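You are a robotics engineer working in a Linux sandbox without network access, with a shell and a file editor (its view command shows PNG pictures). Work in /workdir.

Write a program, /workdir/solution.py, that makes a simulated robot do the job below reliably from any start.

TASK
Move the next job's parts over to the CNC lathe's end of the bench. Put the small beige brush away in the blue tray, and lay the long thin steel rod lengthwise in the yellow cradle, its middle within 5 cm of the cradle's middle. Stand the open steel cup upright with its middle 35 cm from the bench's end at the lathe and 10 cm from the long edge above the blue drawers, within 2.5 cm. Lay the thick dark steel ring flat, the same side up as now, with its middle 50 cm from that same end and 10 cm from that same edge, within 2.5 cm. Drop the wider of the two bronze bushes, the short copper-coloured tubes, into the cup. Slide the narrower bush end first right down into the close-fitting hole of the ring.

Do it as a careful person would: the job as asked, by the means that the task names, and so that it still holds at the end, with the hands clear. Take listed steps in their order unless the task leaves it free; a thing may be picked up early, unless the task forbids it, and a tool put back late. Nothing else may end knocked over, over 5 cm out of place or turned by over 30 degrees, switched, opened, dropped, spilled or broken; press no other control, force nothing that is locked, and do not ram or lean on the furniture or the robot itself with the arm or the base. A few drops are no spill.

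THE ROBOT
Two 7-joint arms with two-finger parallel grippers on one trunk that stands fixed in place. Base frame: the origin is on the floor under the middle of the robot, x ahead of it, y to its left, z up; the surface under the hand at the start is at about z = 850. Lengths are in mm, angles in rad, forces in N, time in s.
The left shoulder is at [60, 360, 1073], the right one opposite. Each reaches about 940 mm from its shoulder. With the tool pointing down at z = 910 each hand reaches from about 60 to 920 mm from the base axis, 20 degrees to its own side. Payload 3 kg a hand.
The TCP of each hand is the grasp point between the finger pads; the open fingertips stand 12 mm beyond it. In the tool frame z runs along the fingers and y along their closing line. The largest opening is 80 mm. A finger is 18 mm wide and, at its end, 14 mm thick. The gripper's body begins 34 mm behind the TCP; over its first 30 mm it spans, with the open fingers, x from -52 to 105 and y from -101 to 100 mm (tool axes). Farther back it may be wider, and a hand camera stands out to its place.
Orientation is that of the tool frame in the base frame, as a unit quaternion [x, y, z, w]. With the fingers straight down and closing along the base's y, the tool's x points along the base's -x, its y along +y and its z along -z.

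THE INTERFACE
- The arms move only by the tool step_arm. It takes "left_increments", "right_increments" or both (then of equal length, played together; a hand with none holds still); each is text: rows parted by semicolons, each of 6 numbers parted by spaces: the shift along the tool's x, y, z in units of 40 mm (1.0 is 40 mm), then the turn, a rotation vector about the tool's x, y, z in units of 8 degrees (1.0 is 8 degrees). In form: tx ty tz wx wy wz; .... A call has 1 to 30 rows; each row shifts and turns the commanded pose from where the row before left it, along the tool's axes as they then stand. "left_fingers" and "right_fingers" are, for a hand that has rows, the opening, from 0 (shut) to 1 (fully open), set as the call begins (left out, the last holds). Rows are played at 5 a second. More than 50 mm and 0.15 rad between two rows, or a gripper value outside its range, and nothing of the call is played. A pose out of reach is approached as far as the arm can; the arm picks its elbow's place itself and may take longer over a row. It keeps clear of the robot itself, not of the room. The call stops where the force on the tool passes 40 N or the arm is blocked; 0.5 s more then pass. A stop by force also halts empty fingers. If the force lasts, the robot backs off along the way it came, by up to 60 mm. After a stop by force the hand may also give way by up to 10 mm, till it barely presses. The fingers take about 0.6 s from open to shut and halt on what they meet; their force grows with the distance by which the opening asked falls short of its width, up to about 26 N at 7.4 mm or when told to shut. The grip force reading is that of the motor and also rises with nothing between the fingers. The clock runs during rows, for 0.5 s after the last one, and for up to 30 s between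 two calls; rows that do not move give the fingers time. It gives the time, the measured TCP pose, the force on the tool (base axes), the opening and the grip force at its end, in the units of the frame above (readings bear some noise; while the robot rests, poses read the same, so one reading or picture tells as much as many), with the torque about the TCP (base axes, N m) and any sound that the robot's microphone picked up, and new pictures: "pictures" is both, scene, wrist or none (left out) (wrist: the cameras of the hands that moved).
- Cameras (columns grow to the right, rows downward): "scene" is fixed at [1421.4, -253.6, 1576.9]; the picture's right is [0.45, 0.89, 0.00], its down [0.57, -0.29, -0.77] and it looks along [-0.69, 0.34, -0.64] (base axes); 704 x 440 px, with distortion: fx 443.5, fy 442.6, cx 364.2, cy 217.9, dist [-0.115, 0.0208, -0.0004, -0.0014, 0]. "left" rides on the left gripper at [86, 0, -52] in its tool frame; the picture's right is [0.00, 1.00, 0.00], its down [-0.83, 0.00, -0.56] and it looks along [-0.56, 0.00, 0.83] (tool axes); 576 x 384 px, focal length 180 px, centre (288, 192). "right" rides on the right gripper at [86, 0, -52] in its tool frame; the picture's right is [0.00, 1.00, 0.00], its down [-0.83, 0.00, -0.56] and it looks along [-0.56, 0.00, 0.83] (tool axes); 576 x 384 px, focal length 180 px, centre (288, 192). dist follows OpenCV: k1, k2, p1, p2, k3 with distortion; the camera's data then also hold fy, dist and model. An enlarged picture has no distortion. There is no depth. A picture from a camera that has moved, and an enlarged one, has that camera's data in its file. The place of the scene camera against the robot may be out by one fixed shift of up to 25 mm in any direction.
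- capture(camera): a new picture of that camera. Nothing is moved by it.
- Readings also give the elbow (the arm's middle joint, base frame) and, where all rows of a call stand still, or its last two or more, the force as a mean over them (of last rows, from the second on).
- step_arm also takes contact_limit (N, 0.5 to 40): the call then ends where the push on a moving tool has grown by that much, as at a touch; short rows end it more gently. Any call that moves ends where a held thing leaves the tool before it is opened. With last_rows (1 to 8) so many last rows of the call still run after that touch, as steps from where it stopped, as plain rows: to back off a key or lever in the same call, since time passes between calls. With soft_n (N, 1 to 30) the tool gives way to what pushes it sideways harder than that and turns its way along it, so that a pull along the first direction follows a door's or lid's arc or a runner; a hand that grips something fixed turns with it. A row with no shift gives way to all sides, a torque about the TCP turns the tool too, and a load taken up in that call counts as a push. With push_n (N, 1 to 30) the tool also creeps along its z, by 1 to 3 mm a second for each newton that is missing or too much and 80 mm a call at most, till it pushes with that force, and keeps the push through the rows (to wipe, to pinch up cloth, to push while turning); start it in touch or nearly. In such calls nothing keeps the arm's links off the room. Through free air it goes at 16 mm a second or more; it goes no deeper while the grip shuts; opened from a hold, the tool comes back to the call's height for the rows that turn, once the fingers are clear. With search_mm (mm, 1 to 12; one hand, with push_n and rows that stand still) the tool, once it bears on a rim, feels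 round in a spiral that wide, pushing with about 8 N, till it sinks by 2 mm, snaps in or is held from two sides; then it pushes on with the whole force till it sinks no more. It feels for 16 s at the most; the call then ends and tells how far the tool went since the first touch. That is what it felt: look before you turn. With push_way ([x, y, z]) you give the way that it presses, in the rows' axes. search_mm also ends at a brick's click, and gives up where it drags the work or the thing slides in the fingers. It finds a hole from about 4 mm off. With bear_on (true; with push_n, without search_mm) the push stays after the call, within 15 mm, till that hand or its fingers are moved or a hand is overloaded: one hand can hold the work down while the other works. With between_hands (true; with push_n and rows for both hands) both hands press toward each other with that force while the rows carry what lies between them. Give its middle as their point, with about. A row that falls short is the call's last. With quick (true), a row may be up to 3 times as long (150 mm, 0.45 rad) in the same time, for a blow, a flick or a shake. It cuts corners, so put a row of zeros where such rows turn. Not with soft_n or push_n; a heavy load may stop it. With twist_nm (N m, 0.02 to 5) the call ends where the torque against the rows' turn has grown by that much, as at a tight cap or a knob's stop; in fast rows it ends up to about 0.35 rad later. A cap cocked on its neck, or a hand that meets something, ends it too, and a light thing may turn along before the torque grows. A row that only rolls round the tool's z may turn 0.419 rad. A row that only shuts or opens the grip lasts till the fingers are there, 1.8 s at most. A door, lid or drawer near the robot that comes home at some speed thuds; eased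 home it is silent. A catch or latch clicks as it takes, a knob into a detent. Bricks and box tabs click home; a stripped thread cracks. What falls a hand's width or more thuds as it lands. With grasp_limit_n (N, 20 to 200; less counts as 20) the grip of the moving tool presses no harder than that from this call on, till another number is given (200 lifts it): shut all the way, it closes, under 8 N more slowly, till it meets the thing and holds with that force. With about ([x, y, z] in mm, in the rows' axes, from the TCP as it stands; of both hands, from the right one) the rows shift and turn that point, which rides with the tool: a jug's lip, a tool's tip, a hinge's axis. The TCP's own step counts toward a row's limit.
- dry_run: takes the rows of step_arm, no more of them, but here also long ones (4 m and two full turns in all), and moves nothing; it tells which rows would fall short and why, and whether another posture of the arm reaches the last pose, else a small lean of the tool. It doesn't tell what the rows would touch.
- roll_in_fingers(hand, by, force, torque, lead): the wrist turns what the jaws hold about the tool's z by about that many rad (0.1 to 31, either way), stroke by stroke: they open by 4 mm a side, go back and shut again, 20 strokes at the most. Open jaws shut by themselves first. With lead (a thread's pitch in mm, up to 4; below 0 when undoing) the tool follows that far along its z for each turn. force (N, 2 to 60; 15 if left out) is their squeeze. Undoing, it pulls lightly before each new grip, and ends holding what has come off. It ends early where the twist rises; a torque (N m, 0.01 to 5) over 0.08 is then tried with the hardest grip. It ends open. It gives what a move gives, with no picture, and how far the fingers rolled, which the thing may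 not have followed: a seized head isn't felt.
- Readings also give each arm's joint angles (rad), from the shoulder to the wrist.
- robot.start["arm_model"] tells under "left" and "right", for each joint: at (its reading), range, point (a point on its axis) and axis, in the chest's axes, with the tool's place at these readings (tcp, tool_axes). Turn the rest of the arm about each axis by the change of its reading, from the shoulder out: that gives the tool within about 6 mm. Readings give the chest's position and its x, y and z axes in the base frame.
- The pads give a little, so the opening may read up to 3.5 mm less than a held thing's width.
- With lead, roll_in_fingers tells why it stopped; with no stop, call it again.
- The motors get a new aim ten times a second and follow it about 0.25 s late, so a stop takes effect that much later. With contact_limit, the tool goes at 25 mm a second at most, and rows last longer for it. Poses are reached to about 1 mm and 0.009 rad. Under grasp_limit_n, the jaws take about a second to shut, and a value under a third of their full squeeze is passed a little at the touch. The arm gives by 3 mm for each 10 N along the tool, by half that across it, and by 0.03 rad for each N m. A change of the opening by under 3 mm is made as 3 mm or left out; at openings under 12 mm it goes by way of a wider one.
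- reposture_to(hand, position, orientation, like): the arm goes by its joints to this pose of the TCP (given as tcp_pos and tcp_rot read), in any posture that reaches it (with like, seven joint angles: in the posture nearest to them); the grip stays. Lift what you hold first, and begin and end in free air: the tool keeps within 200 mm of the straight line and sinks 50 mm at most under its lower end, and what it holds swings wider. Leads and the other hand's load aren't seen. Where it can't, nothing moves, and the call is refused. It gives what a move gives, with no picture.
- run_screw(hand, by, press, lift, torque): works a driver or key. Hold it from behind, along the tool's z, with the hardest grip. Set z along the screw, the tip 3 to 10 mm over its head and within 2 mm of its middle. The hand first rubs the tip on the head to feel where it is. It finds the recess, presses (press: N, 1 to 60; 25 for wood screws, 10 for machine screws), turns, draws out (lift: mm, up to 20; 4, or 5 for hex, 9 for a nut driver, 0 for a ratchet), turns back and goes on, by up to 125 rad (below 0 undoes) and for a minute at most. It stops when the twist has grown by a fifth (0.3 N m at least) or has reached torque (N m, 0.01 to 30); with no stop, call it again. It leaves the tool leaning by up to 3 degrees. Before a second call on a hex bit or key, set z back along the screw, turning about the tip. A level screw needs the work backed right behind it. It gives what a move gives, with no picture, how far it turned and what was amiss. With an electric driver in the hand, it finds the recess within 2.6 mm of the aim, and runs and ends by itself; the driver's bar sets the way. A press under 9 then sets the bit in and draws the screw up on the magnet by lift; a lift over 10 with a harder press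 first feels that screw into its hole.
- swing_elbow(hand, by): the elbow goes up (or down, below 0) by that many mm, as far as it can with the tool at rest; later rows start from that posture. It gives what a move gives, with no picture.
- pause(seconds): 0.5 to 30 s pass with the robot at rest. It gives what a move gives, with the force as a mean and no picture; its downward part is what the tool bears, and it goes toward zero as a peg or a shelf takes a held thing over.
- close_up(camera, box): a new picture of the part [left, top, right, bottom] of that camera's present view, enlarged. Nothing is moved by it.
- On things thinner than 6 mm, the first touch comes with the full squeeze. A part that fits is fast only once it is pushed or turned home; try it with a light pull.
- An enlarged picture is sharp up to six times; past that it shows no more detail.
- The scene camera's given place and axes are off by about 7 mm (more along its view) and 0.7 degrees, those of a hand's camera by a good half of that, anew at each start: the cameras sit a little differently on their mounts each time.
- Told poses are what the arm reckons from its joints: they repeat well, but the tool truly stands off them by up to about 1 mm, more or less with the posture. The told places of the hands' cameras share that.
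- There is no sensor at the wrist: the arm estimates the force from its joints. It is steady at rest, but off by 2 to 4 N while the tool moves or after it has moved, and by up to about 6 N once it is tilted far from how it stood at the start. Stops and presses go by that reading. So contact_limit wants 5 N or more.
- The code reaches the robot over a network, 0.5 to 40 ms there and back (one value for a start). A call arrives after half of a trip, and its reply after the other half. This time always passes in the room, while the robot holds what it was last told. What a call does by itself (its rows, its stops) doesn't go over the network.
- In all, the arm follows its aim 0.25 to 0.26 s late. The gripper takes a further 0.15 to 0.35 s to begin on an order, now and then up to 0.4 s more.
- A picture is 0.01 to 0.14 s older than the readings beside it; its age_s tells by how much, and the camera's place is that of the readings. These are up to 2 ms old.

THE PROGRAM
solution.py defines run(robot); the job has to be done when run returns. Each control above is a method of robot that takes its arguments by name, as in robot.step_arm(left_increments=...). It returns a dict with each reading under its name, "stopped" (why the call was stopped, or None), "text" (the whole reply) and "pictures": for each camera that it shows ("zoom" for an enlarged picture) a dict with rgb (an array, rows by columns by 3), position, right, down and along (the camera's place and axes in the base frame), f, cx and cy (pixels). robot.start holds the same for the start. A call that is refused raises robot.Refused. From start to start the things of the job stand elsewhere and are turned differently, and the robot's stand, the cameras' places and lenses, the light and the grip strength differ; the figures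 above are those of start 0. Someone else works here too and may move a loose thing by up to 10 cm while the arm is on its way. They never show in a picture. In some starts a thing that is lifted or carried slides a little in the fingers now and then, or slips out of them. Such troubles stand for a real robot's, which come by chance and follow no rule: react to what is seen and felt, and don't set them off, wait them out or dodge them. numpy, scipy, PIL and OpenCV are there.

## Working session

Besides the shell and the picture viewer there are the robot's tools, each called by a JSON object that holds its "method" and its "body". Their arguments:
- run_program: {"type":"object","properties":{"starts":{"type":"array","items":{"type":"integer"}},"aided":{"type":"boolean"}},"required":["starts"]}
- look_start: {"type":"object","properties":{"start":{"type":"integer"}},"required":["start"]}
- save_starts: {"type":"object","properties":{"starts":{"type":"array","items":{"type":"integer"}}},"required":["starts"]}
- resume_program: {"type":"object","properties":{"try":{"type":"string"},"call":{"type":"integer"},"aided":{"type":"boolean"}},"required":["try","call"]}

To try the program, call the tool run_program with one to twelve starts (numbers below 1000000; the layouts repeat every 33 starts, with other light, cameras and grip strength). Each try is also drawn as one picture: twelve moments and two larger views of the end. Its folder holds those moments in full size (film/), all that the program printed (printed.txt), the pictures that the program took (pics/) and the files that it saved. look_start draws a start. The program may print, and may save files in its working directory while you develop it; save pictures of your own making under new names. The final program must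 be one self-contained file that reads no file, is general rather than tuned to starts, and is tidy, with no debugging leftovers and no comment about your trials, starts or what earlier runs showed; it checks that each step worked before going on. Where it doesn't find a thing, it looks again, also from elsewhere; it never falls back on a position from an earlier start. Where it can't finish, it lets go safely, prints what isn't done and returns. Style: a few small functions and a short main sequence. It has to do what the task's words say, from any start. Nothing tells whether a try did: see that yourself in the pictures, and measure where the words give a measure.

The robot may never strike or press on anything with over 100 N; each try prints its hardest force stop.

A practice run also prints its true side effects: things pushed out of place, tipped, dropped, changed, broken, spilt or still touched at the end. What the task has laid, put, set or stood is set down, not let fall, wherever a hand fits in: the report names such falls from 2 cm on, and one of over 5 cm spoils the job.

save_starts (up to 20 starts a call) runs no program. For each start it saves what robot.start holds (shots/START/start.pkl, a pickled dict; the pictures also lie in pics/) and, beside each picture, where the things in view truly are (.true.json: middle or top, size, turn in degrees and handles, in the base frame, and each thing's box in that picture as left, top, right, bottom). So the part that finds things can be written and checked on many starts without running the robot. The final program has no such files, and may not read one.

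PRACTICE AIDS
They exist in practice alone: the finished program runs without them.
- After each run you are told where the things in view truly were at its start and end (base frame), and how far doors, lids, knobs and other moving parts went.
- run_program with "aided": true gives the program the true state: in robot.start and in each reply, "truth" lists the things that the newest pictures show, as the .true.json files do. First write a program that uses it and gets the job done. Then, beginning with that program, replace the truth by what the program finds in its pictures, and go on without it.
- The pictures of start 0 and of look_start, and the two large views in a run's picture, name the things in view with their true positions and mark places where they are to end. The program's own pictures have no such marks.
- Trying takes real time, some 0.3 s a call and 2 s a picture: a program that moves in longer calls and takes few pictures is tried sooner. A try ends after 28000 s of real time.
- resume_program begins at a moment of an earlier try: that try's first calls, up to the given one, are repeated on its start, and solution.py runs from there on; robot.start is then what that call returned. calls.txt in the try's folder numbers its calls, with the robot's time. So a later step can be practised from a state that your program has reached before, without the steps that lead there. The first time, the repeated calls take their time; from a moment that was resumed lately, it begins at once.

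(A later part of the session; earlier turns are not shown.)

```bash
cd /workdir; cat dev/p3_sight.py
```

```text
# ---------------------------------------------------------------- how things look

def marks(line, count, facing=0, radius=0.0, reverse=0.0):
    """Marks spread along an edge whose brighter side is on its left.

    A mark holds its place, the edge's way, the side from which it shows (facing: 1 from the right, -1 from the
    left, 0 from above), the radius of a round body about the line, and the credit for reversed contrast."""
    line = np.asarray(line, float)
    legs = np.diff(line, axis=0)
    run = np.r_[0, np.cumsum(np.linalg.norm(legs, axis=1))]
    at = (np.arange(count) + 0.5) * run[-1] / count
    leg = np.searchsorted(run, at) - 1
    way = legs[leg] / np.diff(run)[leg, None]
    side = facing * np.cross(way, [0, 0, 1]) if facing else np.tile([0, 0, 1], (count, 1))
    place = line[leg] + way * (at - run[leg])[:, None]
    return np.c_[place, way, side, np.zeros(count) + radius, np.full(count, reverse)]


def loop(a, b, rounding, z):
    """A closed outline with rounded corners, anticlockwise."""
    corners = np.repeat([[1, 1, 0], [-1, 1, 0], [-1, -1, 0], [1, -1, 0]], 24, axis=0)
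    line = circle(rounding, z, 96) + corners * [a - rounding, b - rounding, 0]
    return np.r_[line, line[:1]]


def rim(radius, z, count, hole=False, **rest):
    return marks(loop(radius, radius, radius, z)[::-1 if hole else 1], count, **rest)


def flanks(start, end, count, radius, **rest):
    """The two outlines of a round body."""
    return np.r_[marks([start, end], count, radius=radius, **rest),
                 marks([end, start], count, radius=np.flip(radius), **rest)]


def walls(top, foot, count):
    """The outline of a solid with upright walls: its top where these face away, else its foot."""
    return np.r_[marks(top, count, facing=-1), marks(top * [1, 1, 0] + [0, 0, foot], count, facing=1)]


@dataclass(eq=False)
class Looks:
    """What a thing shows in a picture."""
    colour: str
    spots: np.ndarray       # points that have this colour
    edges: list             # groups of marks, each with the layer of the picture in which it shows
    enough: float = 0.75    # the share of the marks that has to be in view


def bush_looks(radius):
    return Looks("tan", circle(radius - 2.5, 35, 12),
                 [("warm", rim(radius - 0.25, 35, 32)), ("light", rim(radius - 5.4, 35, 32, hole=True)),
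                  ("warm", np.r_[rim(radius - 1, 0, 20, facing=1), flanks([0, 0, 3], [0, 0, 30], 5, radius - 0.5)])])


def rod_looks():
    butt, shoulder, tip, taper = [-150, 0, 8], [60, 0, 8], [150, 0, 8], np.linspace(6.5, 3, 10)
    gable = np.array([[0, 8, 4.6], [0, 0, 9.2], [0, -8, 4.6]])
    return Looks("green", grid(np.linspace(-145, 55, 20), [-3, 3], 10), [
        ("light", flanks(butt, shoulder, 16, 8.6, reverse=0.7)),
        ("green", np.r_[flanks(butt, shoulder, 16, 8.6), flanks(shoulder, tip, 10, taper)]),
        ("light", flanks(shoulder, tip, 10, taper - 1.5, reverse=0.3)),
        ("light", np.r_[marks(gable + butt, 10, reverse=1), marks(gable + shoulder, 8, reverse=1)])])


def make_looks():
    half = np.array([[150, -85, 62], [150, -23, 10], [150, 23, 10], [150, 85, 62], [110, 85, 62], [109.5, 85, 10],
                     [-109.5, 85, 10], [-110, 85, 62], [-150, 85, 62]], float)
    return {
        "corner": Looks("grey", grid([30, 100, 170], [30, 100, 170], 0), [
            ("cold", marks([[0, 600, 0], [0, 100, 0]], 40)),
            ("light", marks([[450, 0, 0], [10, 0, 0]], 40))]),
        "cradle": Looks("yellow", grid([-90, 90], [-60, -30, 30, 60], 10), [
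            ("yellow", walls(np.r_[half, half[1:] * [-1, -1, 1]], 0, 90))]),
        "tray": Looks("blue", grid([-70, 0, 70], [-48, 48], 20), [
            ("blue", walls(loop(85, 60, 8, 30), 0, 70))]),
        "brush": Looks("beige", grid([-32, -11, 11, 32], [-8, 8], 33), [
            ("tan", walls(loop(47, 17.5, 13, 33), 17, 50))]),
        "brush on its side": Looks("bristly", grid([-30, -15, 0, 15, 30], 10, 29), [
            ("tan", np.r_[marks([[-35, -16, 35], [35, -16, 35]], 18, facing=-1),
                          marks([[-35, -17, 2], [35, -17, 2]], 18, facing=1),
                          marks([[35, 4, 33], [-35, 4, 33]], 18)]),
            ("tan", np.r_[walls(np.array([[44, -15, 31], [44, 1, 31]]), 6, 6),
                          walls(np.array([[-44, 1, 31], [-44, -15, 31]]), 6, 6)])]),
        "brush on its back": Looks("bristly", grid([-28, -9, 9, 28], [-5, 5], 30), [
            ("tan", walls(loop(47, 17.5, 13, 19), 2, 50))]),
        "rod": rod_looks(),
        "cup": Looks("grey", circle(30, 60, 12), [
            ("light", rim(25.7, 60, 36, hole=True)),
            ("light", rim(35, 60, 36, reverse=0.7)),
            ("light", np.r_[rim(35, 1, 24, facing=1, reverse=1), flanks([0, 0, 3], [0, 0, 55], 6, 35, reverse=1)])]),
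        "ring": Looks("grey", circle(28, 25, 12), [
            ("light", rim(16, 24.5, 36, hole=True)),
            ("light", rim(39.7, 1, 36, facing=1, reverse=1)),
            ("light", np.r_[rim(39, 24, 36, facing=1, reverse=0.5), rim(40, 24.5, 36, facing=-1, reverse=1)])]),
        "wide bush": bush_looks(20),
        "narrow bush": bush_looks(16),
    }


# ---------------------------------------------------------------- pictures

def sample(image, pixels):
    return cv2.remap(image, pixels, None, cv2.INTER_LINEAR)


def slopes(layer, noise, blur=1.0):
    """The layer's gradient, scaled so that every clear edge has a crest of about one."""
    slope = np.dstack(np.gradient(cv2.GaussianBlur(layer, (0, 0), blur))[::-1])
    return slope / (cv2.dilate(np.linalg.norm(slope, axis=2), np.ones((5, 5))) + noise)[..., None]


def mount(error):
    """The small shift and turn by which a camera sits off its told place."""
    out = pose(*error[:3])
    out[:3, :3] = Rotation.from_rotvec(error[3:]).as_matrix()
    return out


class View:
    """A picture of a hand's camera."""
    BENCH_POINTS = grid(np.arange(590, 950, 12), np.arange(-500, 650, 12), BENCH)
    BENCH_TINT = np.float32([0.95, 1.02, 1.03])

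    def __init__(self, picture, hand, opening, error, tints):
        self.told = pose(*picture["position"])
        self.told[:3, :3] = np.array([picture["right"], picture["down"], picture["along"]]).T
        self.camera = self.told @ mount(error)
        self.range = min(520, 3.2 * (self.camera[2, 3] - BENCH))
        self.f, self.centre = picture["f"], np.array([picture["cx"], picture["cy"]]) - 0.5
        self.bench = self.pixels(apply(np.linalg.inv(self.camera), self.BENCH_POINTS))[None]
        self.open = np.ones(picture["rgb"].shape[:2], np.float32)
        for side in (1, -1):
            self.hide(hand, np.r_[grid([-11, 11], side * (opening / 2 + np.array([-3, 17])), -14),
                                  grid([-11, 11], side * (opening / 2 - 3), 14),
                                  grid([-14, 14], side * (opening / 2 + np.array([6, 42])), 34)])
        self.hide(hand, grid([-23, 23], [-104, 104], [32, 50]))
        rgb = self.balance(cv2.GaussianBlur(picture["rgb"].astype(np.float32) / 255, (0, 0), 0.7), tints)
        self.colours = self.sort_colours(rgb)
        self.bronze = cv2.dilate(cv2.blur(self.colours["tan"], (3, 3)), np.ones((5, 5)))
        warm = rgb[..., 0] - rgb[..., 2]
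        self.slopes = {name: slopes(self.colours[name], 0.03, 1.6) for name in ("tan", "yellow", "blue", "green")}
        self.slopes.update(light=slopes(np.log(rgb.mean(2) + 0.05), 0.012), warm=slopes(warm, 0.006),
                           cold=slopes(-warm, 0.003))

    def balance(self, rgb, tints):
        """Takes out the camera's colour cast, going by the tints that it has seen on the bench, these included."""
        bench = sample(rgb * self.open[..., None], self.bench)[0]
        bare = bench[bench.min(1) > 0.6 * bench.max(1)]
        tints.append(bare / bare.mean(1, keepdims=True))
        return rgb * self.BENCH_TINT / np.median(np.vstack([self.BENCH_TINT, *tints]), 0)

    def sort_colours(self, rgb):
        """How much each pixel has of each colour. The rod is a shade greener than the bench."""
        hue, saturation, value = cv2.split(cv2.cvtColor(rgb, cv2.COLOR_RGB2HSV))
        strong = ramp(saturation, 0.2, 0.34) * ramp(saturation * value, 0.02, 0.06)
        colours = {name: strong * ramp(hue, low - 3, low + 3) * ramp(hue, high + 3, high - 3)
                   for name, low, high in (("tan", 20, 42), ("yellow", 42, 64), ("blue", 208, 232))}
        grey = 1 - strong
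        green = cv2.GaussianBlur(np.log((rgb[..., 1] + 0.04) / (rgb @ np.float32([0.4, 0, 0.6]) + 0.04)), (0, 0), 1)
        bare = sample(grey * self.open, self.bench) > 0.9
        green -= np.median(sample(green, self.bench)[bare]) if bare.any() else 0
        light = np.log(value + 0.05)
        rough = cv2.blur(np.abs(light - cv2.medianBlur(light, 5)), (5, 5))
        return dict(colours, grey=grey, green=grey * ramp(green, 0, 0.025), bristly=ramp(rough, 0.01, 0.04), rough=rough,
                    beige=colours["tan"] * ramp(saturation, 0.58, 0.48) * ramp(value, 0.25, 0.4))

    def hide(self, frame, corners):
        pixels = self.pixels(apply(np.linalg.inv(self.camera) @ frame, corners))
        cv2.fillConvexPoly(self.open, cv2.convexHull(pixels.astype(np.int32)), 0)

    def shift(self, error, point):
        """How far a point that was seen moves along its level with a better guess of the camera's error."""
        camera = self.told @ mount(error)
        ray = camera[:3, :3] @ apply(np.linalg.inv(self.camera), point)[0]
        return (camera[:3, 3] + ray * (point[0, 2] - camera[2, 3]) / ray[2] - point[0])[:2]

    def distance(self, site):
        return np.linalg.norm(site[:3, 3] - self.camera[:3, 3])

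    def pixels(self, points):
        return (points[..., :2] * (self.f / np.maximum(points[..., 2:], 10)) + self.centre).astype(np.float32)

    def on_plane(self, pixels, z):
        rays = np.c_[(pixels - self.centre) / self.f, np.ones(len(pixels))] @ self.camera[:3, :3].T
        return self.camera[:3, 3] + rays * ((z - self.camera[2, 3]) / np.minimum(rays[:, 2], -0.05))[:, None]

    def match(self, layer, group, frames, free):
        """For each pose: how well the marks lie on edges, how many are in view, and how many face the camera."""
        place = apply(frames, group[:, :3])
        way, side = (group[:, i:i + 3] @ frames[:, :3, :3].transpose(0, 2, 1) for i in (3, 6))
        normal = np.cross(way, place)
        normal /= np.linalg.norm(normal, axis=-1, keepdims=True)
        pixels = self.pixels(place - group[:, 9:10] * normal)
        slope = sample(self.slopes[layer], pixels) / np.linalg.norm(normal[..., :2], axis=-1, keepdims=True)
        across = slope[..., 0] * normal[..., 0] + slope[..., 1] * normal[..., 1]
        along = slope[..., 0] * normal[..., 1] - slope[..., 1] * normal[..., 0]
        fit = np.maximum(np.maximum(across, -across * group[:, 10]) - along ** 2 / (np.abs(across) + 0.3), 0)
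        faces = (side * place).sum(-1) < 0
        shows = faces * sample(free, pixels)
        return (fit * shows).sum(1) / (shows.sum(1) + 0.01), shows.sum(1), faces.sum(1)

    def score(self, looks, sites, every=1):
        """How well the picture shows a thing at each of these poses, and how much of it would be in view."""
        frames = (np.linalg.inv(self.camera) @ sites).astype(np.float32)
        free = self.open * (1 - self.bronze) if looks.colour == "grey" else self.open
        fit, shows, faces = np.array([self.match(layer, group[::every].astype(np.float32), frames, free)
                                      for layer, group in looks.edges]).transpose(1, 0, 2)
        fit = np.exp((shows * np.log(fit + 0.02)).sum(0) / (shows.sum(0) + 1e-6)) - 0.02
        share = shows.sum(0) / np.maximum(faces.sum(0), 1)
        spots = self.pixels(apply(frames, looks.spots.astype(np.float32)))
        free = sample(free, spots)
        colour = (sample(self.colours[looks.colour], spots) * free).sum(1) / (free.sum(1) + 0.01)
        return fit * ramp(share / looks.enough, 0.5, 1) * ramp(colour, 0.1, 0.55), share

    def guesses(self, looks, levels, count, rng):
        """Poses on these levels that put a mark of the thing's first group on one of the picture's edges."""
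        layer, group = looks.edges[0]
        slope = self.slopes[layer]
        crests = np.argwhere(np.linalg.norm(slope, axis=2) * self.open > 0.4)
        if not len(crests):
            return np.zeros((0, 4, 4))
        rows, columns = crests[rng.integers(len(crests), size=count)].T
        m, level = rng.choice(group, count), rng.choice(levels, count)
        pixels, across = np.c_[columns, rows], slope[rows, columns]
        here = self.on_plane(pixels, level + m[:, 2])
        way = self.on_plane(pixels + across[:, ::-1] * [-1, 1], level + m[:, 2]) - here
        yaw = np.arctan2(way[:, 1], way[:, 0]) - np.arctan2(m[:, 4], m[:, 3])
        return pose(*here.T, yaw) @ pose(*-(m[:, :3] + m[:, 9:10] * np.cross(m[:, 3:6], [0, 0, 1])).T)

    def settle(self, looks, sites, rng, reach=60.0, pull=0.0):
        """Shifts and turns poses till they fit, at some cost for leaving the first; gives the best and its score."""
        extent, first = np.abs(looks.edges[0][1][:, :2]).max(), sites[0]
        for keep, size in zip((10, 8, 6, 4, 2, 1, 1, 1), np.geomspace(reach, 2, 8)):
            sites = sites[np.argsort(-self.score(looks, sites)[0])[:keep]]
            steps = rng.choice([-size, 0, size], (150, 3)) * 30 ** -rng.random((150, 3))
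            steps[0] = 0
            tried = sites[:, None] @ pose(steps[:, 0], steps[:, 1], 0, steps[:, 2] / extent)
            scores = self.score(looks, tried.reshape(-1, 4, 4))[0].reshape(len(sites), -1) - pull * apart(tried, first)
            sites = tried[np.arange(len(sites)), scores.argmax(1)]
        return sites[scores.max(1).argmax()], scores.max()

    def rod_is_level(self, hand):
        """Whether the rod in a hand runs level from the fingers to under the camera."""
        tilts = np.arange(-24, 25, 3)
        frames = poses(0, range(-2, 3), (-9, -6, -3), 0, np.radians(tilts))
        frames = np.linalg.inv(self.camera) @ pose(*numbers(hand)[:4]) @ frames
        sides = grid([-15, -88], 8, 4.6), grid([-88, -15], -8, 4.6)
        groups = (np.concatenate([marks(side[::way], 20) for side in sides]) for way in (1, -1))
        right, wrong = (self.match("green", group, frames, self.open)[0] for group in groups)
        fit = (right - wrong).reshape(-1, len(tilts)).max(0)
        return fit.max() > 0.35 and abs(tilts[fit.argmax()]) < 10
```

```bash
cd /workdir; cat dev/p3_cell.py
```

```text
# ---------------------------------------------------------------- the cell

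class Cell:
    """The two arms, and what their cameras have shown of the bench."""
    HOSTS = {"wide bush": "cup", "narrow bush": "ring"}
    LOOKOUTS = {"left": [(630, 420, 1090, 0), (640, 150, 1000, 1.1), (630, 150, 1090, -0.3), (640, 150, 1000, -1.7)],
                "right": [(640, 0, 1000, 1.9), (630, -20, 1090, 0.3), (640, 0, 1000, -1.1)],
                "corner": [(630, -300, 1070, 0), (640, -320, 1030, -0.5), (600, -280, 1110, -0.2)]}

    def __init__(self, robot):
        self.robot, self.rng = robot, np.random.default_rng(0)
        self.arms = self.left, self.right = Arm(robot, "left"), Arm(robot, "right")
        self.things = {thing.name: thing for thing in make_things()}
        self.looks = make_looks()
        self.corner = None      # of the bench at the lathe: x runs from the long edge, y from the end
        self.tracks = []

    def others(self, thing):
        return [other for other in self.things.values() if other is not thing and other.pose is not None]

    def go(self, arm, goal, **options):
        """Takes an empty hand to a pose, with the other arm out of the way."""
        for other in self.arms:
            if other.twisted or other is not arm and apart(other.pose, other.rest) > 20:
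                other.park()
        return arm.travel(goal, **options)

    def view(self, arm):
        picture = self.robot.capture(camera=arm.name)["pictures"][arm.name]
        return View(picture, arm.pose, arm.width, arm.camera_error, arm.tints)

    def level(self, thing, sites):
        """The height of what would bear a thing at each site."""
        level = np.full(len(sites), BENCH)
        for other in self.others(thing):
            if other.name in ("cradle", "tray"):
                local = apply(np.linalg.inv(other.pose), sites[:, :3, 3])
                level[(np.abs(local[:, :2]) < other.blocks[0][2:4]).all(1)] += other.floor
        return level

    def possible(self, thing, sites):
        """Which sites lie on the bench, at the right height, and near where the thing was."""
        good = (np.abs(sites[:, :2, 3] - self.corner[:2, 3] - [260, 770]) < [270, 620]).all(1)
        good &= np.abs(sites[:, 2, 3] - self.level(thing, sites)) < 1
        return good if thing.lost else good & (apart(sites, thing.pose) < 170)

    def expect(self, thing, site):
        """Notes where a thing should have come to rest."""
        x, y, _, yaw = numbers(site)[:4]
        thing.pose, thing.track = pose(x, y, self.level(thing, site[None])[0], yaw if thing.turns <= 2 else 0), []

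    def fit_near(self, view, thing):
        """The pose near a thing's last one that fits the picture best, and its score."""
        looks = replace(self.looks[thing.name], enough=0.36 if thing.name == "cradle" else 0.6)
        if thing.pose is None or view.score(looks, thing.pose[None])[1][0] < 0.7 * looks.enough:
            return None, 0
        site, score = view.settle(looks, thing.pose[None], self.rng, 15, pull=0.002)
        return (site, score) if score > 0.4 and apart(site, thing.pose) < 25 else (None, 0)

    def fit_anywhere(self, view, thing):
        """The same for all poses that the thing may have come to."""
        looks = self.looks[thing.name]
        sites = view.guesses(looks, BENCH + np.array([0, 0, 4, 10]), 30000, self.rng)
        sites = sites[self.possible(thing, sites)]
        if not len(sites):
            return None, 0
        site, score = view.settle(looks, sites[np.argsort(-view.score(looks, sites, 3)[0])[:200]], self.rng)
        if thing.name == "rod":
            site, score = view.settle(looks, site @ poses(np.arange(-120, 121, 3), 0, 0, [0, np.pi]), self.rng, 15)
        return (site, score) if self.possible(thing, site[None])[0] else (None, 0)

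    def fit_hosted(self, view, bush, host):
        """The same for a bush that is in the cup, or in or on the ring, where its top shows best."""
        play, face = np.arange(-7, 7.1, 0.7), np.arange(-36, 36.1, 1.2)
        local = poses(play, play, host.floor) if host.floor else poses([-1, 0, 1], [-1, 0, 1], np.arange(-3, 28, 0.5))
        if not host.floor and not bush.settled:
            local = np.r_[local, poses(face, face, host.top()[0, 2])]
        sites = pose(*host.pose[:3, 3]) @ local
        looks = self.looks[bush.name]
        scores = view.score(replace(looks, edges=looks.edges[:2]), sites)[0]
        return sites[scores.argmax()], scores.max()

    def locate(self, view, thing):
        """The pose in which the picture shows a thing, with its score; that is 0 if it doesn't show."""
        found = [self.fit_near(view, thing)]
        if found[-1][1] < 0.62:
            site, score = self.fit_anywhere(view, thing)
            found += [(site, score)] if score > max(0.48, found[-1][1] + 0.05) else []
        host = self.things.get(self.HOSTS.get(thing.name))
        if host and host.pose is not None:
            site, score = self.fit_hosted(view, thing, host)
            if score > 0.4 and (score > found[-1][1] or apart(found[-1][0], host.pose) < 40):
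                found += [(site, score)]
        site, score = found[-1]
        return (site, score) if score and view.distance(site) < view.range else (None, 0)

    def look(self, arm, expected=None, held=None, grasp=None):
        """Takes a picture and notes where it shows things; an expected thing that doesn't show is lost."""
        view = self.view(arm)
        if held:
            view.hide(arm.pose @ np.linalg.inv(grasp), held.box())
        if expected:
            expected.lost = True
        seen = []
        for thing in self.things.values():
            site, score = (None, 0) if thing is held else self.locate(view, thing)
            if score and not self.mistaken(view, thing, site, score) and not self.known_better(view, thing, site):
                self.note(arm, view, thing, site, score)
                seen.append(thing)
        self.calibrate()
        for thing in seen:
            thing.pose = pose(*view.shift(arm.camera_error, apply(thing.pose, thing.top()))) @ thing.pose

    def mistaken(self, view, thing, site, score):
        """Whether the other bush fits better in the place of this one."""
        if thing.name not in self.HOSTS or thing.pose is not None and apart(site, thing.pose) <= 15:
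            return False
        other, = set(self.HOSTS) - {thing.name}
        return view.settle(self.looks[other], site[None], self.rng, 8)[1] > score

    def known_better(self, view, thing, site):
        """Whether a long thing has been seen at about this site from nearer by."""
        distance = view.distance(site)
        return (thing.turns <= 2 and not thing.lost and distance > 1.3 * thing.seen_from
                and apart(site, thing.pose) < distance / 7)

    def note(self, arm, view, thing, site, score):
        """Keeps a sighting; those of round things also serve to calibrate the cameras."""
        if thing.pose is None or apart(site, thing.pose) > 20:
            thing.track = []
        if thing.turns > 2:
            site = pose(*site[:3, 3])
        elif thing.turns == 2 and thing.pose is not None and site[:2, 0] @ thing.pose[:2, 0] < 0:
            site = site @ pose(yaw=np.pi)
        thing.pose, thing.lost, thing.seen_from = site, False, view.distance(site)
        if thing.turns > 2 and score > 0.5 and site[2, 3] == BENCH:
            if not thing.track:
                self.tracks.append(thing.track)
            top = apply(site, thing.top())
            ray = apply(np.linalg.inv(view.camera), top)[0]
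            doubt = 0.4 + 0.003 * (ray @ ray) / (view.camera[2, 3] - top[0, 2])
            thing.track.append((self.arms.index(arm), view.told, ray, top[0, 2], doubt))

    def calibrate(self):
        """Finds the cameras' errors with which all sightings of each round thing agree best."""
        tracks = [[np.array(part) for part in zip(*track)] for track in self.tracks if len(track) > 1]
        scale = np.array([2.2, 2.2, 5, 0.004, 0.004, 0.004])

        def misfits(errors):
            mounts = np.array([mount(error * scale) for error in errors.reshape(2, 6)])
            out = [errors]
            for arm, told, ray, z, doubt in tracks:
                camera = told @ mounts[arm]
                ray = np.einsum("nij,nj->ni", camera[:, :3, :3], ray)
                place = camera[:, :2, 3] + ray[:, :2] * ((z - camera[:, 2, 3]) / ray[:, 2])[:, None]
                out.append(((place - np.average(place, 0, doubt ** -2)) / doubt[:, None]).ravel())
            return np.concatenate(out)
        errors = least_squares(misfits, np.ravel([arm.camera_error / scale for arm in self.arms]), loss="soft_l1").x
        self.left.camera_error, self.right.camera_error = errors.reshape(2, 6) * scale

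    def find_corner(self):
        """Finds the corner; once it is roughly known, from just inside the long edge, where no front shows."""
        corners = poses(np.arange(440, 680, 3), np.arange(-760, -440, 5), BENCH)
        for x, *rest in self.LOOKOUTS["corner"]:
            self.go(self.right, pose(x if self.corner is None else self.corner[0, 3] + 115, *rest))
            site, score = self.view(self.right).settle(self.looks["corner"], corners, self.rng, 10)
            if score > 0.55:
                return site
        raise Trouble("the bench's end was not found")

    def survey(self):
        """Looks at the bench from several heights and sides."""
        self.corner = self.find_corner()
        for arm in self.arms:
            for lookout in self.LOOKOUTS[arm.name]:
                self.go(arm, pose(*lookout), opening=80)
                self.look(arm)
        self.corner = self.find_corner()

    def find(self, thing):
        """Looks for a lost thing: where it last was, then all along the bench."""
        places = [(x, y, 1050, turn) for turn in (0, 1.2) for y in (-250, 0, 200, 400, 600) for x in (620, 780)]
        if thing.pose is not None:
            places[:0] = [(*thing.pose[:2, 3], z, turn) for z, turn in ((1010, 0), (1040, 1.4), (1000, -1.2))]
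        for x, y, z, turn in places:
            if not thing.lost:
                return
            arm = min(self.arms, key=lambda arm: np.hypot(*(arm.shoulder[:2] - [x, y])))
            way = np.array([x, max(y, self.corner[1, 3] + 280)]) - arm.shoulder[:2]
            x, y = arm.shoulder[:2] + way * min(1, 700 / np.hypot(*way))
            self.go(arm, pose(x, y, z, np.arctan2(way[1], way[0]) - arm.side * turn), opening=80)
            self.look(arm)
        if thing.lost:
            raise Trouble(f"the {thing.name} was not found")
```

```bash
cd /workdir; cat dev/p4_job.py
```

```text
# ---------------------------------------------------------------- handling

def lower(arm, goal, step=4.0, force=6):
    """Goes down till it touches; gives how far it stays over the goal."""
    for _ in range(3):
        height = arm.pose[2, 3]
        if arm.move(goal, step, contact_limit=force) or height - arm.pose[2, 3] < 2:
            break
    return arm.pose[2, 3] - goal[2, 3]


def aim(cell, arm, thing, hand):
    """Looks at a thing; gives the pose to take it in, or None if things no longer lie as planned."""
    planned = thing.pose
    cell.look(arm, thing)
    if thing.lost:
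        thing.blocked.append(hand)
    moved = thing.pose @ np.linalg.inv(planned)
    room = clearance(apply(moved @ hand[None], hand_points(thing.opening)), cell.others(thing), thing.pose[2, 3])[0]
    if thing.lost or apart(thing.pose, planned) > 20 or abs(numbers(moved)[3]) > 0.2 or room < 3:
        return None
    return moved @ hand


def approach(cell, arm, thing, hand):
    """Comes down over a thing, and aims from high up and again from close by; gives what aim() gives."""
    if not cell.go(arm, hover_over(hand), opening=thing.opening):
        thing.blocked.append(hand)
        return None
    hand = aim(cell, arm, thing, hand)
    if hand is None:
        return None
    arm.move(raised(hand, max(45, BENCH + 88 - (hand @ HAND_CAMERA)[2])), step=20, contact_limit=10)
    return aim(cell, arm, thing, hand)


def lifted(hand, grasp, lift):
    """The hand's pose with the foot of what it holds so far over the bench."""
    return raised(hand, BENCH + lift - (hand @ np.linalg.inv(grasp))[..., 2, 3])


def take(cell, arm, thing, grasp, hand):
    """Grips a thing, and checks by the fingers' opening, and for the rod by sight, that it is held as planned."""
    if not arm.move(raised(hand, 40), contact_limit=10) or lower(arm, hand, step=6) > 3:
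        thing.blocked.append(hand)
        raise Trouble(f"the hand does not get down to the {thing.name}")
    arm.grip(0)
    if abs(arm.width - thing.width) > 5:
        arm.grip(thing.opening)
        raise Trouble(f"the {thing.name} is not between the fingers")
    thing.settled = False
    if thing.name == "rod" and arm.move(lifted(hand, grasp, 100), step=15):
        if not cell.view(arm).rod_is_level(arm.pose):
            lower(arm, hand, step=6)
            let_go(arm, thing)
            raise Trouble("the rod hangs askew")


def haul(cell, arm, thing, grasp, goal):
    """Carries a thing slowly to a pose of the hand, and no higher than what lies along its way asks for."""
    way = route(cell, arm, thing, grasp, goal) @ grasp
    points = np.r_[apply(np.linalg.inv(grasp), thing.footprint()), hand_points(thing.width)]
    heights = way[:, 2, 3] + thing.lift + climb(apply(way, points), cell.others(thing))
    heights[[0, -1]] = np.maximum(heights[[0, -1]], [arm.pose[2, 3], goal[2, 3]])
    rows = np.arange(len(way))
    way[:, 2, 3] = (heights - 7 * np.abs(rows - rows[:, None])).max(1)
    arrived = arm.holds() and arm.rise(way[0, 2, 3]) and arm.follow(np.r_[[arm.pose], way[1:]])
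    if not arm.holds():
        raise Trouble(f"the {thing.name} was lost on the way")
    if not arrived:
        raise Trouble(f"the arm does not get there with the {thing.name}")


def carry(cell, arm, grasp, goal, landing=best_landing):
    """Brings what the hand holds over its best site, as it looks from there; gives the hand's pose at the site."""
    for looks in range(6):
        hand = landing(cell, arm, grasp, goal)
        if looks and apart(hand, arm.pose) < 10 and np.abs(hand - arm.pose)[:3, :3].max() < 0.3:
            return hand
        haul(cell, arm, goal.thing, grasp, lifted(hand, grasp, 75 if goal.host else 0))
        cell.look(arm, goal.host, goal.thing, grasp)
        if goal.host and goal.host.lost or goal.first and not goal.first.reached():
            raise Trouble(f"the {goal.host.name} is not where it was")
    raise Trouble(f"the place for the {goal.thing.name} keeps changing")


def let_go(arm, thing):
    thing.settled = arm.holds()
    arm.grip(min(thing.opening, thing.width + 12))


def set_down(cell, arm, grasp, goal):
    hand = carry(cell, arm, grasp, goal)
    arm.move(raised(hand, 25), step=15, contact_limit=10)
    gap = lower(arm, raised(hand, -4), step=3)
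    if gap > 20 or not arm.holds():
        raise Trouble(f"the {goal.thing.name} was not set down")
    let_go(arm, goal.thing)


def drop_in(cell, arm, grasp, goal):
    hand = carry(cell, arm, grasp, goal)
    if lower(arm, raised(hand, -14)) > 9 or not arm.holds():
        raise Trouble(f"the {goal.thing.name} does not go in")
    let_go(arm, goal.thing)


def dipped(side, shift, depth, lean=22):
    """The narrow bush in the frame of the hole's mouth, leaned by so many degrees about one edge of its foot."""
    return pose(0, side * (16 + shift), -depth) @ pose(lean_y=-side * np.radians(lean)) @ pose(0, -side * 16)


def best_dip(cell, arm, grasp, goal):
    """The cost of dipping the bush into its hole, the hand's upright pose at the mouth, and the side to lean to."""
    options = []
    for side in (1, -1):
        leaned = dipped(side, 5, 0) @ grasp
        hands, costs = hand_costs(arm, goal.thing, leaned, goal.sites()[0], cell.others(goal.thing))
        options.append((costs[0], hands[0] @ np.linalg.inv(leaned) @ grasp, side))
    return min(options, key=lambda option: option[0])


def dip(arm, bush, grasp, mouth, side):
    """Feels for the ring's face, dips the bush's edge into the hole and rights the bush against the hole's side;
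    gives how deep it then goes in."""
    arm.move(mouth @ dipped(side, 8, -14) @ grasp, step=15, contact_limit=10)
    face = lower(arm, mouth @ dipped(side, 8, 6) @ grasp, step=1.5) - 6
    if not -4 < face < 9:
        bush.blocked.append(mouth @ dipped(side, 5, 0) @ grasp)
        raise Trouble("the ring's face is not felt")
    mouth = raised(mouth, face)
    rows, *keys = np.transpose([(0, 8, 0, 22), (1, 8, -4, 22), (4, -7, -4, 22), (8, -7, 3.4, 22), (14, 2.5, 3.4, 22),
                                (27, 4.5, 3.4, 0), (30, 4.5, 5.4, 0)])
    arm.follow(mouth @ dipped(side, *(np.interp(np.arange(31), rows, key) for key in keys)) @ grasp)
    return 15 - lower(arm, raised(arm.pose, (mouth @ grasp)[2, 3] - 15 - arm.pose[2, 3]), step=3)


def slide_in(cell, arm, grasp, goal):
    mouth = carry(cell, arm, grasp, goal, lambda *args: best_dip(*args)[1]) @ np.linalg.inv(grasp)
    cost, _, side = best_dip(cell, arm, grasp, goal)
    if not np.isfinite(cost) or dip(arm, goal.thing, grasp, mouth, side) < 1.7 and arm.holds():
        raise Trouble("the narrow bush does not go in")
    let_go(arm, goal.thing)
    press_home(arm, BENCH + goal.thing.top()[0, 2] + 12)
    goal.thing.settled = True


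def press_home(arm, height):
    """Presses on the bush with the fingertips, crosswise by turns, till the hand gets down to this height."""
    for force in (20, 20, 30, 30):
        x, y, _, yaw = numbers(arm.pose)[:4]
        hand = pose(x, y, height, yaw - np.sign(arm.wrist(arm.pose)[1]) * np.pi / 2)
        arm.rise(height + 32)
        arm.move(raised(hand, 32), opening=6)
        gap = lower(arm, raised(hand, -4), step=3, force=force) - 4
        if gap < 2.5:
            return
        if gap > 24:
            break
    raise Trouble("the narrow bush does not go right down")


def put_aside(cell, arm, thing, grasp):
    """Lets go safely of what the hand holds."""
    with suppress(Trouble):
        set_down(cell, arm, grasp, aside(cell, thing))
    if arm.holds():
        lower(arm, lifted(arm.pose, grasp, -4))
        let_go(arm, thing)


def shift(cell, arm, grasp, hand, goal):
    """Makes one planned move of a thing, and looks where it has come to."""
    thing = goal.thing
    hand = approach(cell, arm, thing, hand)
    if hand is None or goal.reached and goal.reached() and thing.settled:
        return
    try:
        take(cell, arm, thing, grasp, hand)
        (goal.deliver or set_down)(cell, arm, grasp, goal)
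    except Trouble as trouble:
        print(f"Trying again, as {trouble}.")
        if arm.holds():
            put_aside(cell, arm, thing, grasp)
    cell.expect(thing, arm.pose @ np.linalg.inv(grasp))
    arm.rise(HOVER)
    arm.grip(thing.opening)
    cell.look(arm, thing)


def bring(cell, goal):
    """Moves a thing, from hand to hand where it must, till it is seen at its goal; gives the number of moves."""
    for moves in range(12):
        for thing in filter(None, (goal.host, goal.thing)):
            cell.find(thing)
        if goal.first and not goal.reached():
            bring(cell, goal.first)
        move = None if goal.reached() and goal.thing.settled else plan(cell, goal)
        if goal.reached() and not move:
            return moves
        shift(cell, *(move or plan_clearing(cell, goal)))
    raise Trouble(f"the {goal.thing.name} does not get to its place")


# ---------------------------------------------------------------- the job

def within(thing, host):
    """The numbers of a thing's pose in another one's frame."""
    return numbers(np.linalg.inv(host.pose) @ thing.pose)


def brush_in_tray(cell, brush, tray):
    def sites():
        local = poses(np.arange(-54, 55, 9), np.arange(-32, 33, 8), tray.floor, np.radians(np.arange(0, 180, 12)))
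        local = local[(np.abs(apply(local, brush.footprint())[..., :2]) < [82, 57]).all((1, 2))]
        return with_room(brush, tray.pose @ local, apart(local, pose()) / 50, cell.others(brush), 5, 14)

    def reached():
        x, y = within(brush, tray)[:2]
        return abs(x) < 66 and abs(y) < 42
    return Goal(brush, sites, reached, tray)


def rod_in_cradle(rod, cradle):
    def sites():
        along, roll = grid((0, 7, 14, 21), np.radians((0, -5, 5, -10, 10, -16, 16))).T
        local = pose(along, 0, cradle.floor + 8, 0, 0, roll) @ pose(z=-8)
        costs = abs(along - 7) / 10 + 12 * abs(roll)
        return np.concatenate(cradle.turned(cradle.pose)[:, None] @ local), np.tile(costs, 2)

    def reached():
        x, y, _, yaw = within(rod, cradle)[:4]
        return np.hypot(x, y) < 38 and abs(y) < 18 and abs(np.sin(yaw)) < 0.1
    return Goal(rod, sites, reached, cradle)


def on_its_place(cell, thing, tolerance=20):
    place, play = cell.corner @ PLACES[thing.name], poses((-6, 0, 6), (-6, 0, 6))
    return Goal(thing, lambda: with_room(thing, place @ play, apart(play, pose()), cell.others(thing), 3, 10),
                lambda: apart(thing.pose, place) < tolerance)


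def bush_in(cell, bush, host, deliver):
    return Goal(bush, lambda: (raised(host.pose, host.top()[0, 2])[None], np.zeros(1)),
                lambda: apart(bush.pose, host.pose) < 14 and bush.pose[2, 3] < BENCH + 9,
                host, deliver, on_its_place(cell, host, tolerance=13))


def work(cell):
    """Goes through the job, and again till a fresh look shows all of it done; gives what isn't done."""
    cradle, tray, brush, rod, cup, ring, wide, narrow = cell.things.values()
    goals = [brush_in_tray(cell, brush, tray), rod_in_cradle(rod, cradle), on_its_place(cell, cup),
             on_its_place(cell, ring), bush_in(cell, wide, cup, drop_in), bush_in(cell, narrow, ring, slide_in)]
    for again in range(4):
        moves, troubles = 0, []
        for goal in goals:
            goal.thing.lost |= again > 0
            try:
                moves += bring(cell, goal)
            except Trouble as trouble:
                troubles.append(trouble)
        if not moves and (again > 1 or not troubles):
            break
    return troubles


def run(robot):
    cell = Cell(robot)
    try:
        cell.survey()
        troubles = work(cell)
    except Trouble as trouble:
        troubles = [trouble]
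    for trouble in troubles:
        print("Not done:", trouble)
    for arm in cell.arms:
        arm.park()
```

```bash
cd /workdir; cat dev/hooks.py; cat dev/x_roll.py; cat dev/ed.py; cat dev/log.sh; cat dev/fuzz_plan.py; cat dev/stance_test.py; ls runs | tail -40
```

```text
# ---- development harness
import pickle as _pk, time as _tm, builtins as _bi
_NAMES = {"yellow cradle": "cradle", "bush tray": "tray", "small hand brush": "brush", "long drift": "rod", "steel housing": "cup",
          "ring gauge": "ring", "large bronze bush": "wide bush", "small bronze bush": "narrow bush", "bench front strip": "strip"}
_LOG = open('log.txt', 'w')
np.set_printoptions(suppress=True, linewidth=200)
def print(*a, **k):
    _bi.print(*a, file=_LOG, flush=True)
    if a and str(a[0]).startswith(('Not done', '!!', 'Trying')): _bi.print(*a)
class _Spy:
    def __init__(s, robot):
        s.r = robot; s.start = robot.start; s.Refused = robot.Refused; s.n = 0; s.meta = []; s.truth = {}; s.last = robot.start
        s.note(robot.start)
    def note(s, r):
        for t in r.get('truth', []):
            if t['name'] in _NAMES: s.truth[_NAMES[t['name']]] = {k: t[k] for k in t if k not in ('name', 'box')}
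    def __getattr__(s, name):
        f = getattr(s.r, name)
        def g(**k):
            r = f(**k); s.n += 1; s.note(r)
            if 'left_tcp_pos' in r: s.last = r
            for c, p in r.get('pictures', {}).items():
                s.meta.append(dict(n=s.n, cam=k.get('camera', c), kind=c, truth=dict(s.truth), seen=[_NAMES.get(t['name']) for t in r.get('truth', [])],
                                   read={a: b for a, b in s.last.items() if a.endswith(('_pos', '_rot', '_width'))}))
            if r.get('stopped'):
                a = 'left' if 'left_increments' in k else 'right'
                print('      [%d] stop' % s.n, r[a + '_tcp_pos'], r[a + '_ft_force'], r[a + '_grip_width'], r['stopped'][:110])
            for a in ('left', 'right'):
                j = r.get(a + '_joint angles')
                if j is not None and (a + '_increments' in k or k.get('hand') == a) and np.abs(j)[[0, 2, 4]].max() > 1.4:
                    print('      [%d] joints' % s.n, a, np.round(j, 2), np.round(r[a + '_tcp_pos']))
            if 'out of reach' in r.get('text', ''):
                print('      [%d] short' % s.n, [l[:150] for l in r['text'].split('\n') if 'out of reach' in l])
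            if name == 'step_arm':
                extra = [l for l in r['text'].split('\n') if 'sound' in l or 'heard' in l or 'thud' in l]
                if extra: print('      [%d]' % s.n, extra)
            return r
        return g
def _true(n):
    t = SPY.truth.get(n)
    if t:
        p = t.get('centre') or t['top']
        return pose(p[0], p[1], t.get('foot_top_z', [850])[0], np.radians(t['yaw'])), t.get('tilt', 0), p
    return None, 0, None
_look = Cell.look
def _look2(self, arm, expected=None, held=None, grasp=None):
    self.scores = {}
    _look(self, arm, expected, held, grasp)
    out = []
    for th in self.things.values():
        T, tilt, c = _true(th.name)
        tag = th.name[:4]
        if th is held:
            if T is not None: out.append('HELD %s tilt %s w %.1f' % ((np.linalg.inv(arm.pose) @ np.r_[c, 1] - np.linalg.inv(grasp) @ np.r_[th.top()[0] / 2, 1])[:3].round(1), tilt, arm.width))
        elif T is None:
            if th is expected: out.append('%s %s %s' % (tag.upper(), self.scores.get(th.name), numbers(th.pose)[:4].round(1)))
        elif th.pose is not None:
            e = numbers(np.linalg.inv(T) @ th.pose); bad = np.linalg.norm(e[:3]) > 12 or (th.turns < 3 and abs(wrap(e[3] * th.turns)) > .2)
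            if th is expected or bad: out.append('%s %s %s%s' % (tag.upper() if th is expected else tag, self.scores.get(th.name), e[:3 if th.turns > 2 else 4].round(1), ' tilt %s' % tilt if tilt else ''))
    print('    [%d] look %s' % (SPY.n, arm.name[0]), ' | '.join(out))
Cell.look = _look2
_note = Cell.note
def _note2(self, arm, view, thing, site, score):
    self.scores[thing.name] = round(float(score), 2); _note(self, arm, view, thing, site, score)
Cell.note = _note2
_shift, _dip = shift, dip
def shift(cell, arm, grasp, hand, goal):
    print(goal.thing.name, arm.name, 'direct' if goal.reached else 'relay', numbers(hand).round(2), numbers(grasp).round(2))
    _shift(cell, arm, grasp, hand, goal)
def dip(*a):
    d = _dip(*a); print('   slide depth', round(d, 1)); return d
_fc = Cell.find_corner
def _fc2(self):
    c = _fc(self); p = SPY.truth.get('strip', {}).get('top')
    print('corner', numbers(c)[[0, 1, 3]].round(3), p and (p[0] - 123, p[1] - 700)); return c
Cell.find_corner = _fc2
_run = run
def run(robot):
    global SPY
    SPY = spy = _Spy(robot)
    t0 = _tm.time(); c0 = _tm.process_time()
    try:
        _run(spy)
    finally:
        if 'truth' in robot.start:
            spy.capture(camera='scene')
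            print('END', {k: (v.get('centre') or v['top'], v['yaw'], v.get('tilt')) for k, v in spy.truth.items()})
        print('real', round(_tm.time() - t0), 'cpu', round(_tm.process_time() - c0))
        _pk.dump(spy.meta, open('meta.pkl', 'wb'))

def truth(robot):
    for t in robot.capture(camera='scene')['truth']:
        if t['name'] == 'small hand brush':
            print(t['centre'], t['yaw'], t['tilt'])
            return t
def run(robot):
    cell = Cell(robot); arm = cell.right
    t = truth(robot)
    F = pose(*t['centre'][:2], BENCH, np.radians(t['yaw']))
    G = pose(26, 0, 17, 0, -np.pi / 4) @ pose(z=3.5)
    S = pose(26, 0, 73.5, 0, np.pi / 4) @ pose(z=3.5)
    best = []
    for end in (0, np.pi):
        d = np.pi if t['tilt'] == 180 else (-np.pi / 2 if end == 0 else np.pi / 2)
        A = F @ pose(yaw=end); B = A @ pose(26, 0, 0, d) @ pose(-26)
        H = np.array([A @ G, A @ S, B @ S, B @ G])
        print(arm.wrist(H)[1].round(2), arm.spare_reach(H).round(), arm.straightness(H).round(2))
        best.append((np.abs(arm.wrist(H)[1]).max() + 3 * (arm.spare_reach(H).min() < 10), H))
    H = min(best, key=lambda b: b[0])[1]
    def j(): print('   ', np.round(robot.pause(seconds=0.5)['right_joint angles'], 2), arm.pose[:3, 3].round(), arm.width)
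    for a, b in (H[:2], H[2:]):
        print(cell.go(arm, hover_over(a), opening=56)); arm.move(raised(a, 40)); print('gap', lower(arm, a, 6)); arm.grip(0); j()
        top = BENCH + 92
        arm.rise(top); print(arm.move(raised(b, top - b[2, 3]), step=10)); truth(robot)
        print('gap', lower(arm, raised(b, -4), 3)); j(); arm.grip(48); arm.rise(HOVER); truth(robot)
def sub(f, a, b, n=1):
    f = '/workdir/dev/' + f
    s = open(f).read(); assert s.count(a) == n, (f, a, s.count(a)); open(f, 'w').write(s.replace(a, b))
def span(f, a, b, new):
    f = '/workdir/dev/' + f
    s = open(f).read(); assert s.count(a) == 1, (f, a, s.count(a)); i = s.index(a); j = s.index(b, i) if b else len(s)
    open(f, 'w').write(s[:i] + new + s[j:])
#!/bin/bash
sed -e 's/stopped in row [0-9]* (\(.\)[a-z]* hand): /\1 /; s/the force on the tool changed by as much.*/touch/; s/; the commanded.*//' "$@" | cut -c1-${W:-200}
import sys; sys.argv, S = sys.argv[:1], sys.argv[1:]
exec(open('dev/plan_test.py').read().split("if __name__")[0])
def fits(cell, th, P, least):
    x, y = P[:2, 3] - cell.corner[:2, 3]
    return 20 < x < 330 and clearance(apply(P[None], th.footprint()), cell.others(th), BENCH - 5)[0] > least and apply(P, th.footprint())[:, 0].min() > cell.corner[0, 3] - 10
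for seed in range(int(S[0]), int(S[1])):
    rng = np.random.default_rng(seed); cell = setup(seed % 20); out = []
    names = ['rod', 'cup', 'ring', 'wide bush', 'narrow bush']
    for n in rng.permutation(names):
        th = cell.things[n]
        for _ in range(50):
            a, d = rng.uniform(0, 6.3), rng.uniform(0, 100)
            P = pose(d * np.cos(a), d * np.sin(a)) @ th.pose @ pose(yaw=rng.uniform(-1, 1) if th.turns < 3 else 0)
            if fits(cell, th, P, 12): th.pose = P; break
    start = {n: numbers(t.pose)[[0, 1, 3]].round(1).tolist() for n, t in cell.things.items()}
    t = time.time(); tr = work(cell)
    print(seed, len(out), '%.0fs' % (time.time() - t), tr or '', (start, out) if tr or len(out) > 10 else '', flush=True)
import sys; sys.path.insert(0,'/workdir/dev')
from lib import *
looks=make_looks(); rng=np.random.default_rng(0); ims=[]
names=['brush','brush on its side','brush on its back']
for arg in sys.argv[1:]:
    d,mx=arg.split(':'); tints={'left':[], 'right':[]}; k=0
    for f,c,m in pictures('runs/'+d):
        hand,w=hand_of(m); t=m['truth']['brush']; T=pose(*tpose(m,'brush'))
        if 'brush' not in m['seen'] or w<40 or np.linalg.norm(np.array(c['position'])-t['centre'])>330: continue
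        if mx[0]=='t' and not t['tilt']: continue
        v=View(c,hand,w,np.zeros(6),tints[m['cam']])
        if v.distance(T)>v.range: continue
        out=[]
        for n,turn in ((0,0),(1,np.pi),(1,0),(2,0)):
            lk=looks[names[n]]
            site,sc=v.settle(lk,(T@pose(yaw=turn))[None],rng,25)
            sp=v.pixels(apply(np.linalg.inv(v.camera)@site[None],lk.spots))
            out.append((round(float(sc),2),round(float(sample(v.colours['rough'],sp).mean()),3),numbers(np.linalg.inv(T)@site)[:2].round()))
        print(d[-3:],m['n'],t['tilt'],int(v.distance(T)),[o[:2] for o in out],max(out,key=lambda o:o[0])[2])
        k+=1
        if k>=int(mx[1:]): break
023_start118
023_start141
024_start132
024_start133
024_start134
024_start135
024_start138
024_start145
024_start148
024_start150
024_start151
024_start174
025_start132
025_start165
025_start166
025_start167
025_start168
025_start169
025_start170
025_start171
025_start172
025_start174
026_start132
026_start148
026_start165
026_start168
027_start173
027_start175
027_start176
027_start177
027_start178
027_start179
027_start180
027_start181
027_start182
027_start183
027_start184
028_start181
029_start178
030_start178
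```

```bash
cd /workdir; ls runs/027_start178 runs/027_start181; for s in 178 181 183; do cat runs/027_start$s/printed.txt | cut -c1-300; tail -3 runs/027_start$s/log.txt | cut -c1-700; done; cat dev/lib.py dev/plan_test.py
```

```text
runs/027_start178:
calls.txt
film
film.png
log.txt
meta.pkl
pics
printed.txt
solution.py

runs/027_start181:
calls.txt
film
film.png
log.txt
meta.pkl
pics
printed.txt
solution.py
Trying again, as the brush was lost on the way.
Trying again, as the rod was lost on the way.
Trying again, as the rod was lost on the way.
Trying again, as the wide bush was lost on the way.
Trying again, as the narrow bush was lost on the way.
Not done: the brush was not found
Not done: the brush was not found
END {'brush': ([884.0, 68.0, 871.0], -15.0, 180), 'tray': ([899.0, 81.0, 854.0], 9.0, None), 'rod': ([789.0, -241.0, 868.0], 90.0, 0), 'cup': ([618.0, -295.0, 880.0], -75.0, 0), 'strip': ([645.0, 50.0, 850.0], -90.0, None), 'ring': ([616.0, -151.0, 862.0], 33.0, 0), 'wide bush': ([618.0, -295.0, 875.0], 116.0, 0), 'narrow bush': ([616.0, -151.0, 867.0], 56.0, 0), 'cradle': ([790.0, -250.0, 881.0], -90.0, 0)}
real 1862 cpu 209
Trying again, as the brush was lost on the way.
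Not done: the brush does not get to its place
Not done: the brush does not get to its place
END {'brush': ([766.0, -26.0, 868.0], 62.0, 90), 'tray': ([956.0, 160.0, 854.0], -133.0, None), 'rod': ([789.0, -254.0, 868.0], 90.0, 0), 'cup': ([621.0, -303.0, 880.0], -159.0, 0), 'strip': ([645.0, 50.0, 850.0], -90.0, None), 'ring': ([617.0, -157.0, 862.0], 52.0, 0), 'wide bush': ([621.0, -304.0, 875.0], -108.0, 0), 'narrow bush': ([617.0, -157.0, 867.0], 102.0, 0), 'cradle': ([790.0, -250.0, 881.0], -90.0, 0)}
real 1832 cpu 180
Trying again, as the brush was lost on the way.
Trying again, as the ring was lost on the way.
Trying again, as the wide bush was lost on the way.
Not done: the brush does not get to its place
Not done: the brush does not get to its place
END {'brush': ([673.0, 129.0, 868.0], 61.0, 90), 'tray': ([916.0, 279.0, 854.0], 99.0, None), 'rod': ([841.0, -205.0, 868.0], -90.0, 0), 'cup': ([671.0, -248.0, 880.0], 145.0, 0), 'strip': ([695.0, 100.0, 850.0], -90.0, None), 'ring': ([674.0, -93.0, 862.0], -148.0, 0), 'wide bush': ([672.0, -251.0, 875.0], 148.0, 0), 'narrow bush': ([674.0, -93.0, 867.0], 133.0, 0), 'cradle': ([840.0, -200.0, 881.0], -90.0, 0)}
real 1879 cpu 214
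import sys; sys.path.insert(0,'/workdir/dev')
from data import *
exec(''.join(open('/workdir/dev/'+n).read() for n in ('p1_core.py','p2_things.py','p3_sight.py','p3_cell.py')))
np.set_printoptions(suppress=True, linewidth=200, precision=2)
def hand_of(m):
    a=m['cam']; r=m['read']; p=pose(*r[a+'_tcp_pos']); p[:3,:3]=Rotation.from_quat(r[a+'_tcp_rot']).as_matrix()*FLIP
    return p, r[a+'_grip_width']
def draw(im,view,looks,site,col,s=1):
    fr=np.linalg.inv(view.camera)@site; m=np.concatenate([g for _,g in looks.edges])
    P=apply(fr,m[:,:3]); w=m[:,3:6]@fr[:3,:3].T; side=m[:,6:9]@fr[:3,:3].T
    n=np.cross(w,P); n/=np.linalg.norm(n,axis=1,keepdims=True)
    px=view.pixels(P-m[:,9:10]*n)[(side*P).sum(1)<0]
    for u,v in px: cv2.circle(im,(int((u+.5)*s),int((v+.5)*s)),1,col,-1)
import pickle,json,sys,time,numpy as np
np.set_printoptions(suppress=True, linewidth=200)
exec(''.join(open('dev/'+f).read() for f in ['p1_core.py','p2_things.py','p3_sight.py','p3_cell.py','p4_job.py']))
NAMES = {"cradle": "yellow cradle", "tray": "bush tray", "brush": "small hand brush", "rod": "long drift", "cup": "steel housing",
         "ring": "ring gauge", "wide bush": "large bronze bush", "narrow bush": "small bronze bush"}
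class R: pass
def shift(cell, arm, grasp, hand, goal):
    thing=goal.thing; arm.pose=hand
    land=best_landing(cell,arm,grasp,goal); extra=''
    if goal.deliver is slide_in:
        cost,land,side=best_dip(cell,arm,grasp,goal); extra=' dip %.1f'%cost
    cl=[clearance(apply(h[None],hand_points(thing.opening)),cell.others(thing),(h@np.linalg.inv(grasp))[2,3])[0] for h in (hand,land)]
    out.append('%s %s l%d c%d/%d r%d/%d'%(thing.name[:3],arm.name[0],np.degrees(np.linalg.norm(numbers(land)[4:])),*cl,arm.spare_reach(hand),arm.spare_reach(land))+extra)
    cell.expect(thing,land@np.linalg.inv(grasp))
Cell.find=lambda s,t:0
def setup(s):
    r=R(); r.start=pickle.load(open(f'shots/{s}/start.pkl','rb'))
    T={t['name']:t for c in ['scene','left','right'] for t in json.load(open(f'shots/{s}/pics/000_{c}.true.json'))['things']}
    cell=Cell(r)
    for n,th in cell.things.items():
        t=T[NAMES[n]]; p=t.get('centre') or t['top']; th.pose=pose(p[0],p[1],t.get('foot_top_z',[850])[0],np.radians(t['yaw']) if th.turns<3 else 0)
    p=T['bench front strip']['top']; cell.corner=pose(p[0]-123,p[1]-700,BENCH)
    return cell
if __name__=='__main__':
  for s in map(int,sys.argv[1:]):
    out=[]; t=time.time(); tr=work(setup(s)); print(s,'|'.join(out),tr,'%.0fs'%(time.time()-t))
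```

```bash
cd /workdir; printf 'def run(robot):\n    robot.pause(seconds=0.5)\n' > solution.py; sed -n 28,42p runs/027_start178/calls.txt | cut -c1-150
```

```text
28 62.0 s capture
29 63.8 s step_arm
30 66.6 s step_arm
31 68.5 s step_arm
32 69.8 s step_arm
33 74.0 s step_arm
34 75.8 s step_arm
35 77.9 s step_arm
36 78.0 s capture
37 82.1 s step_arm
38 82.1 s capture
39 86.5 s step_arm
40 86.5 s capture
41 89.3 s step_arm
42 92.5 s step_arm
```

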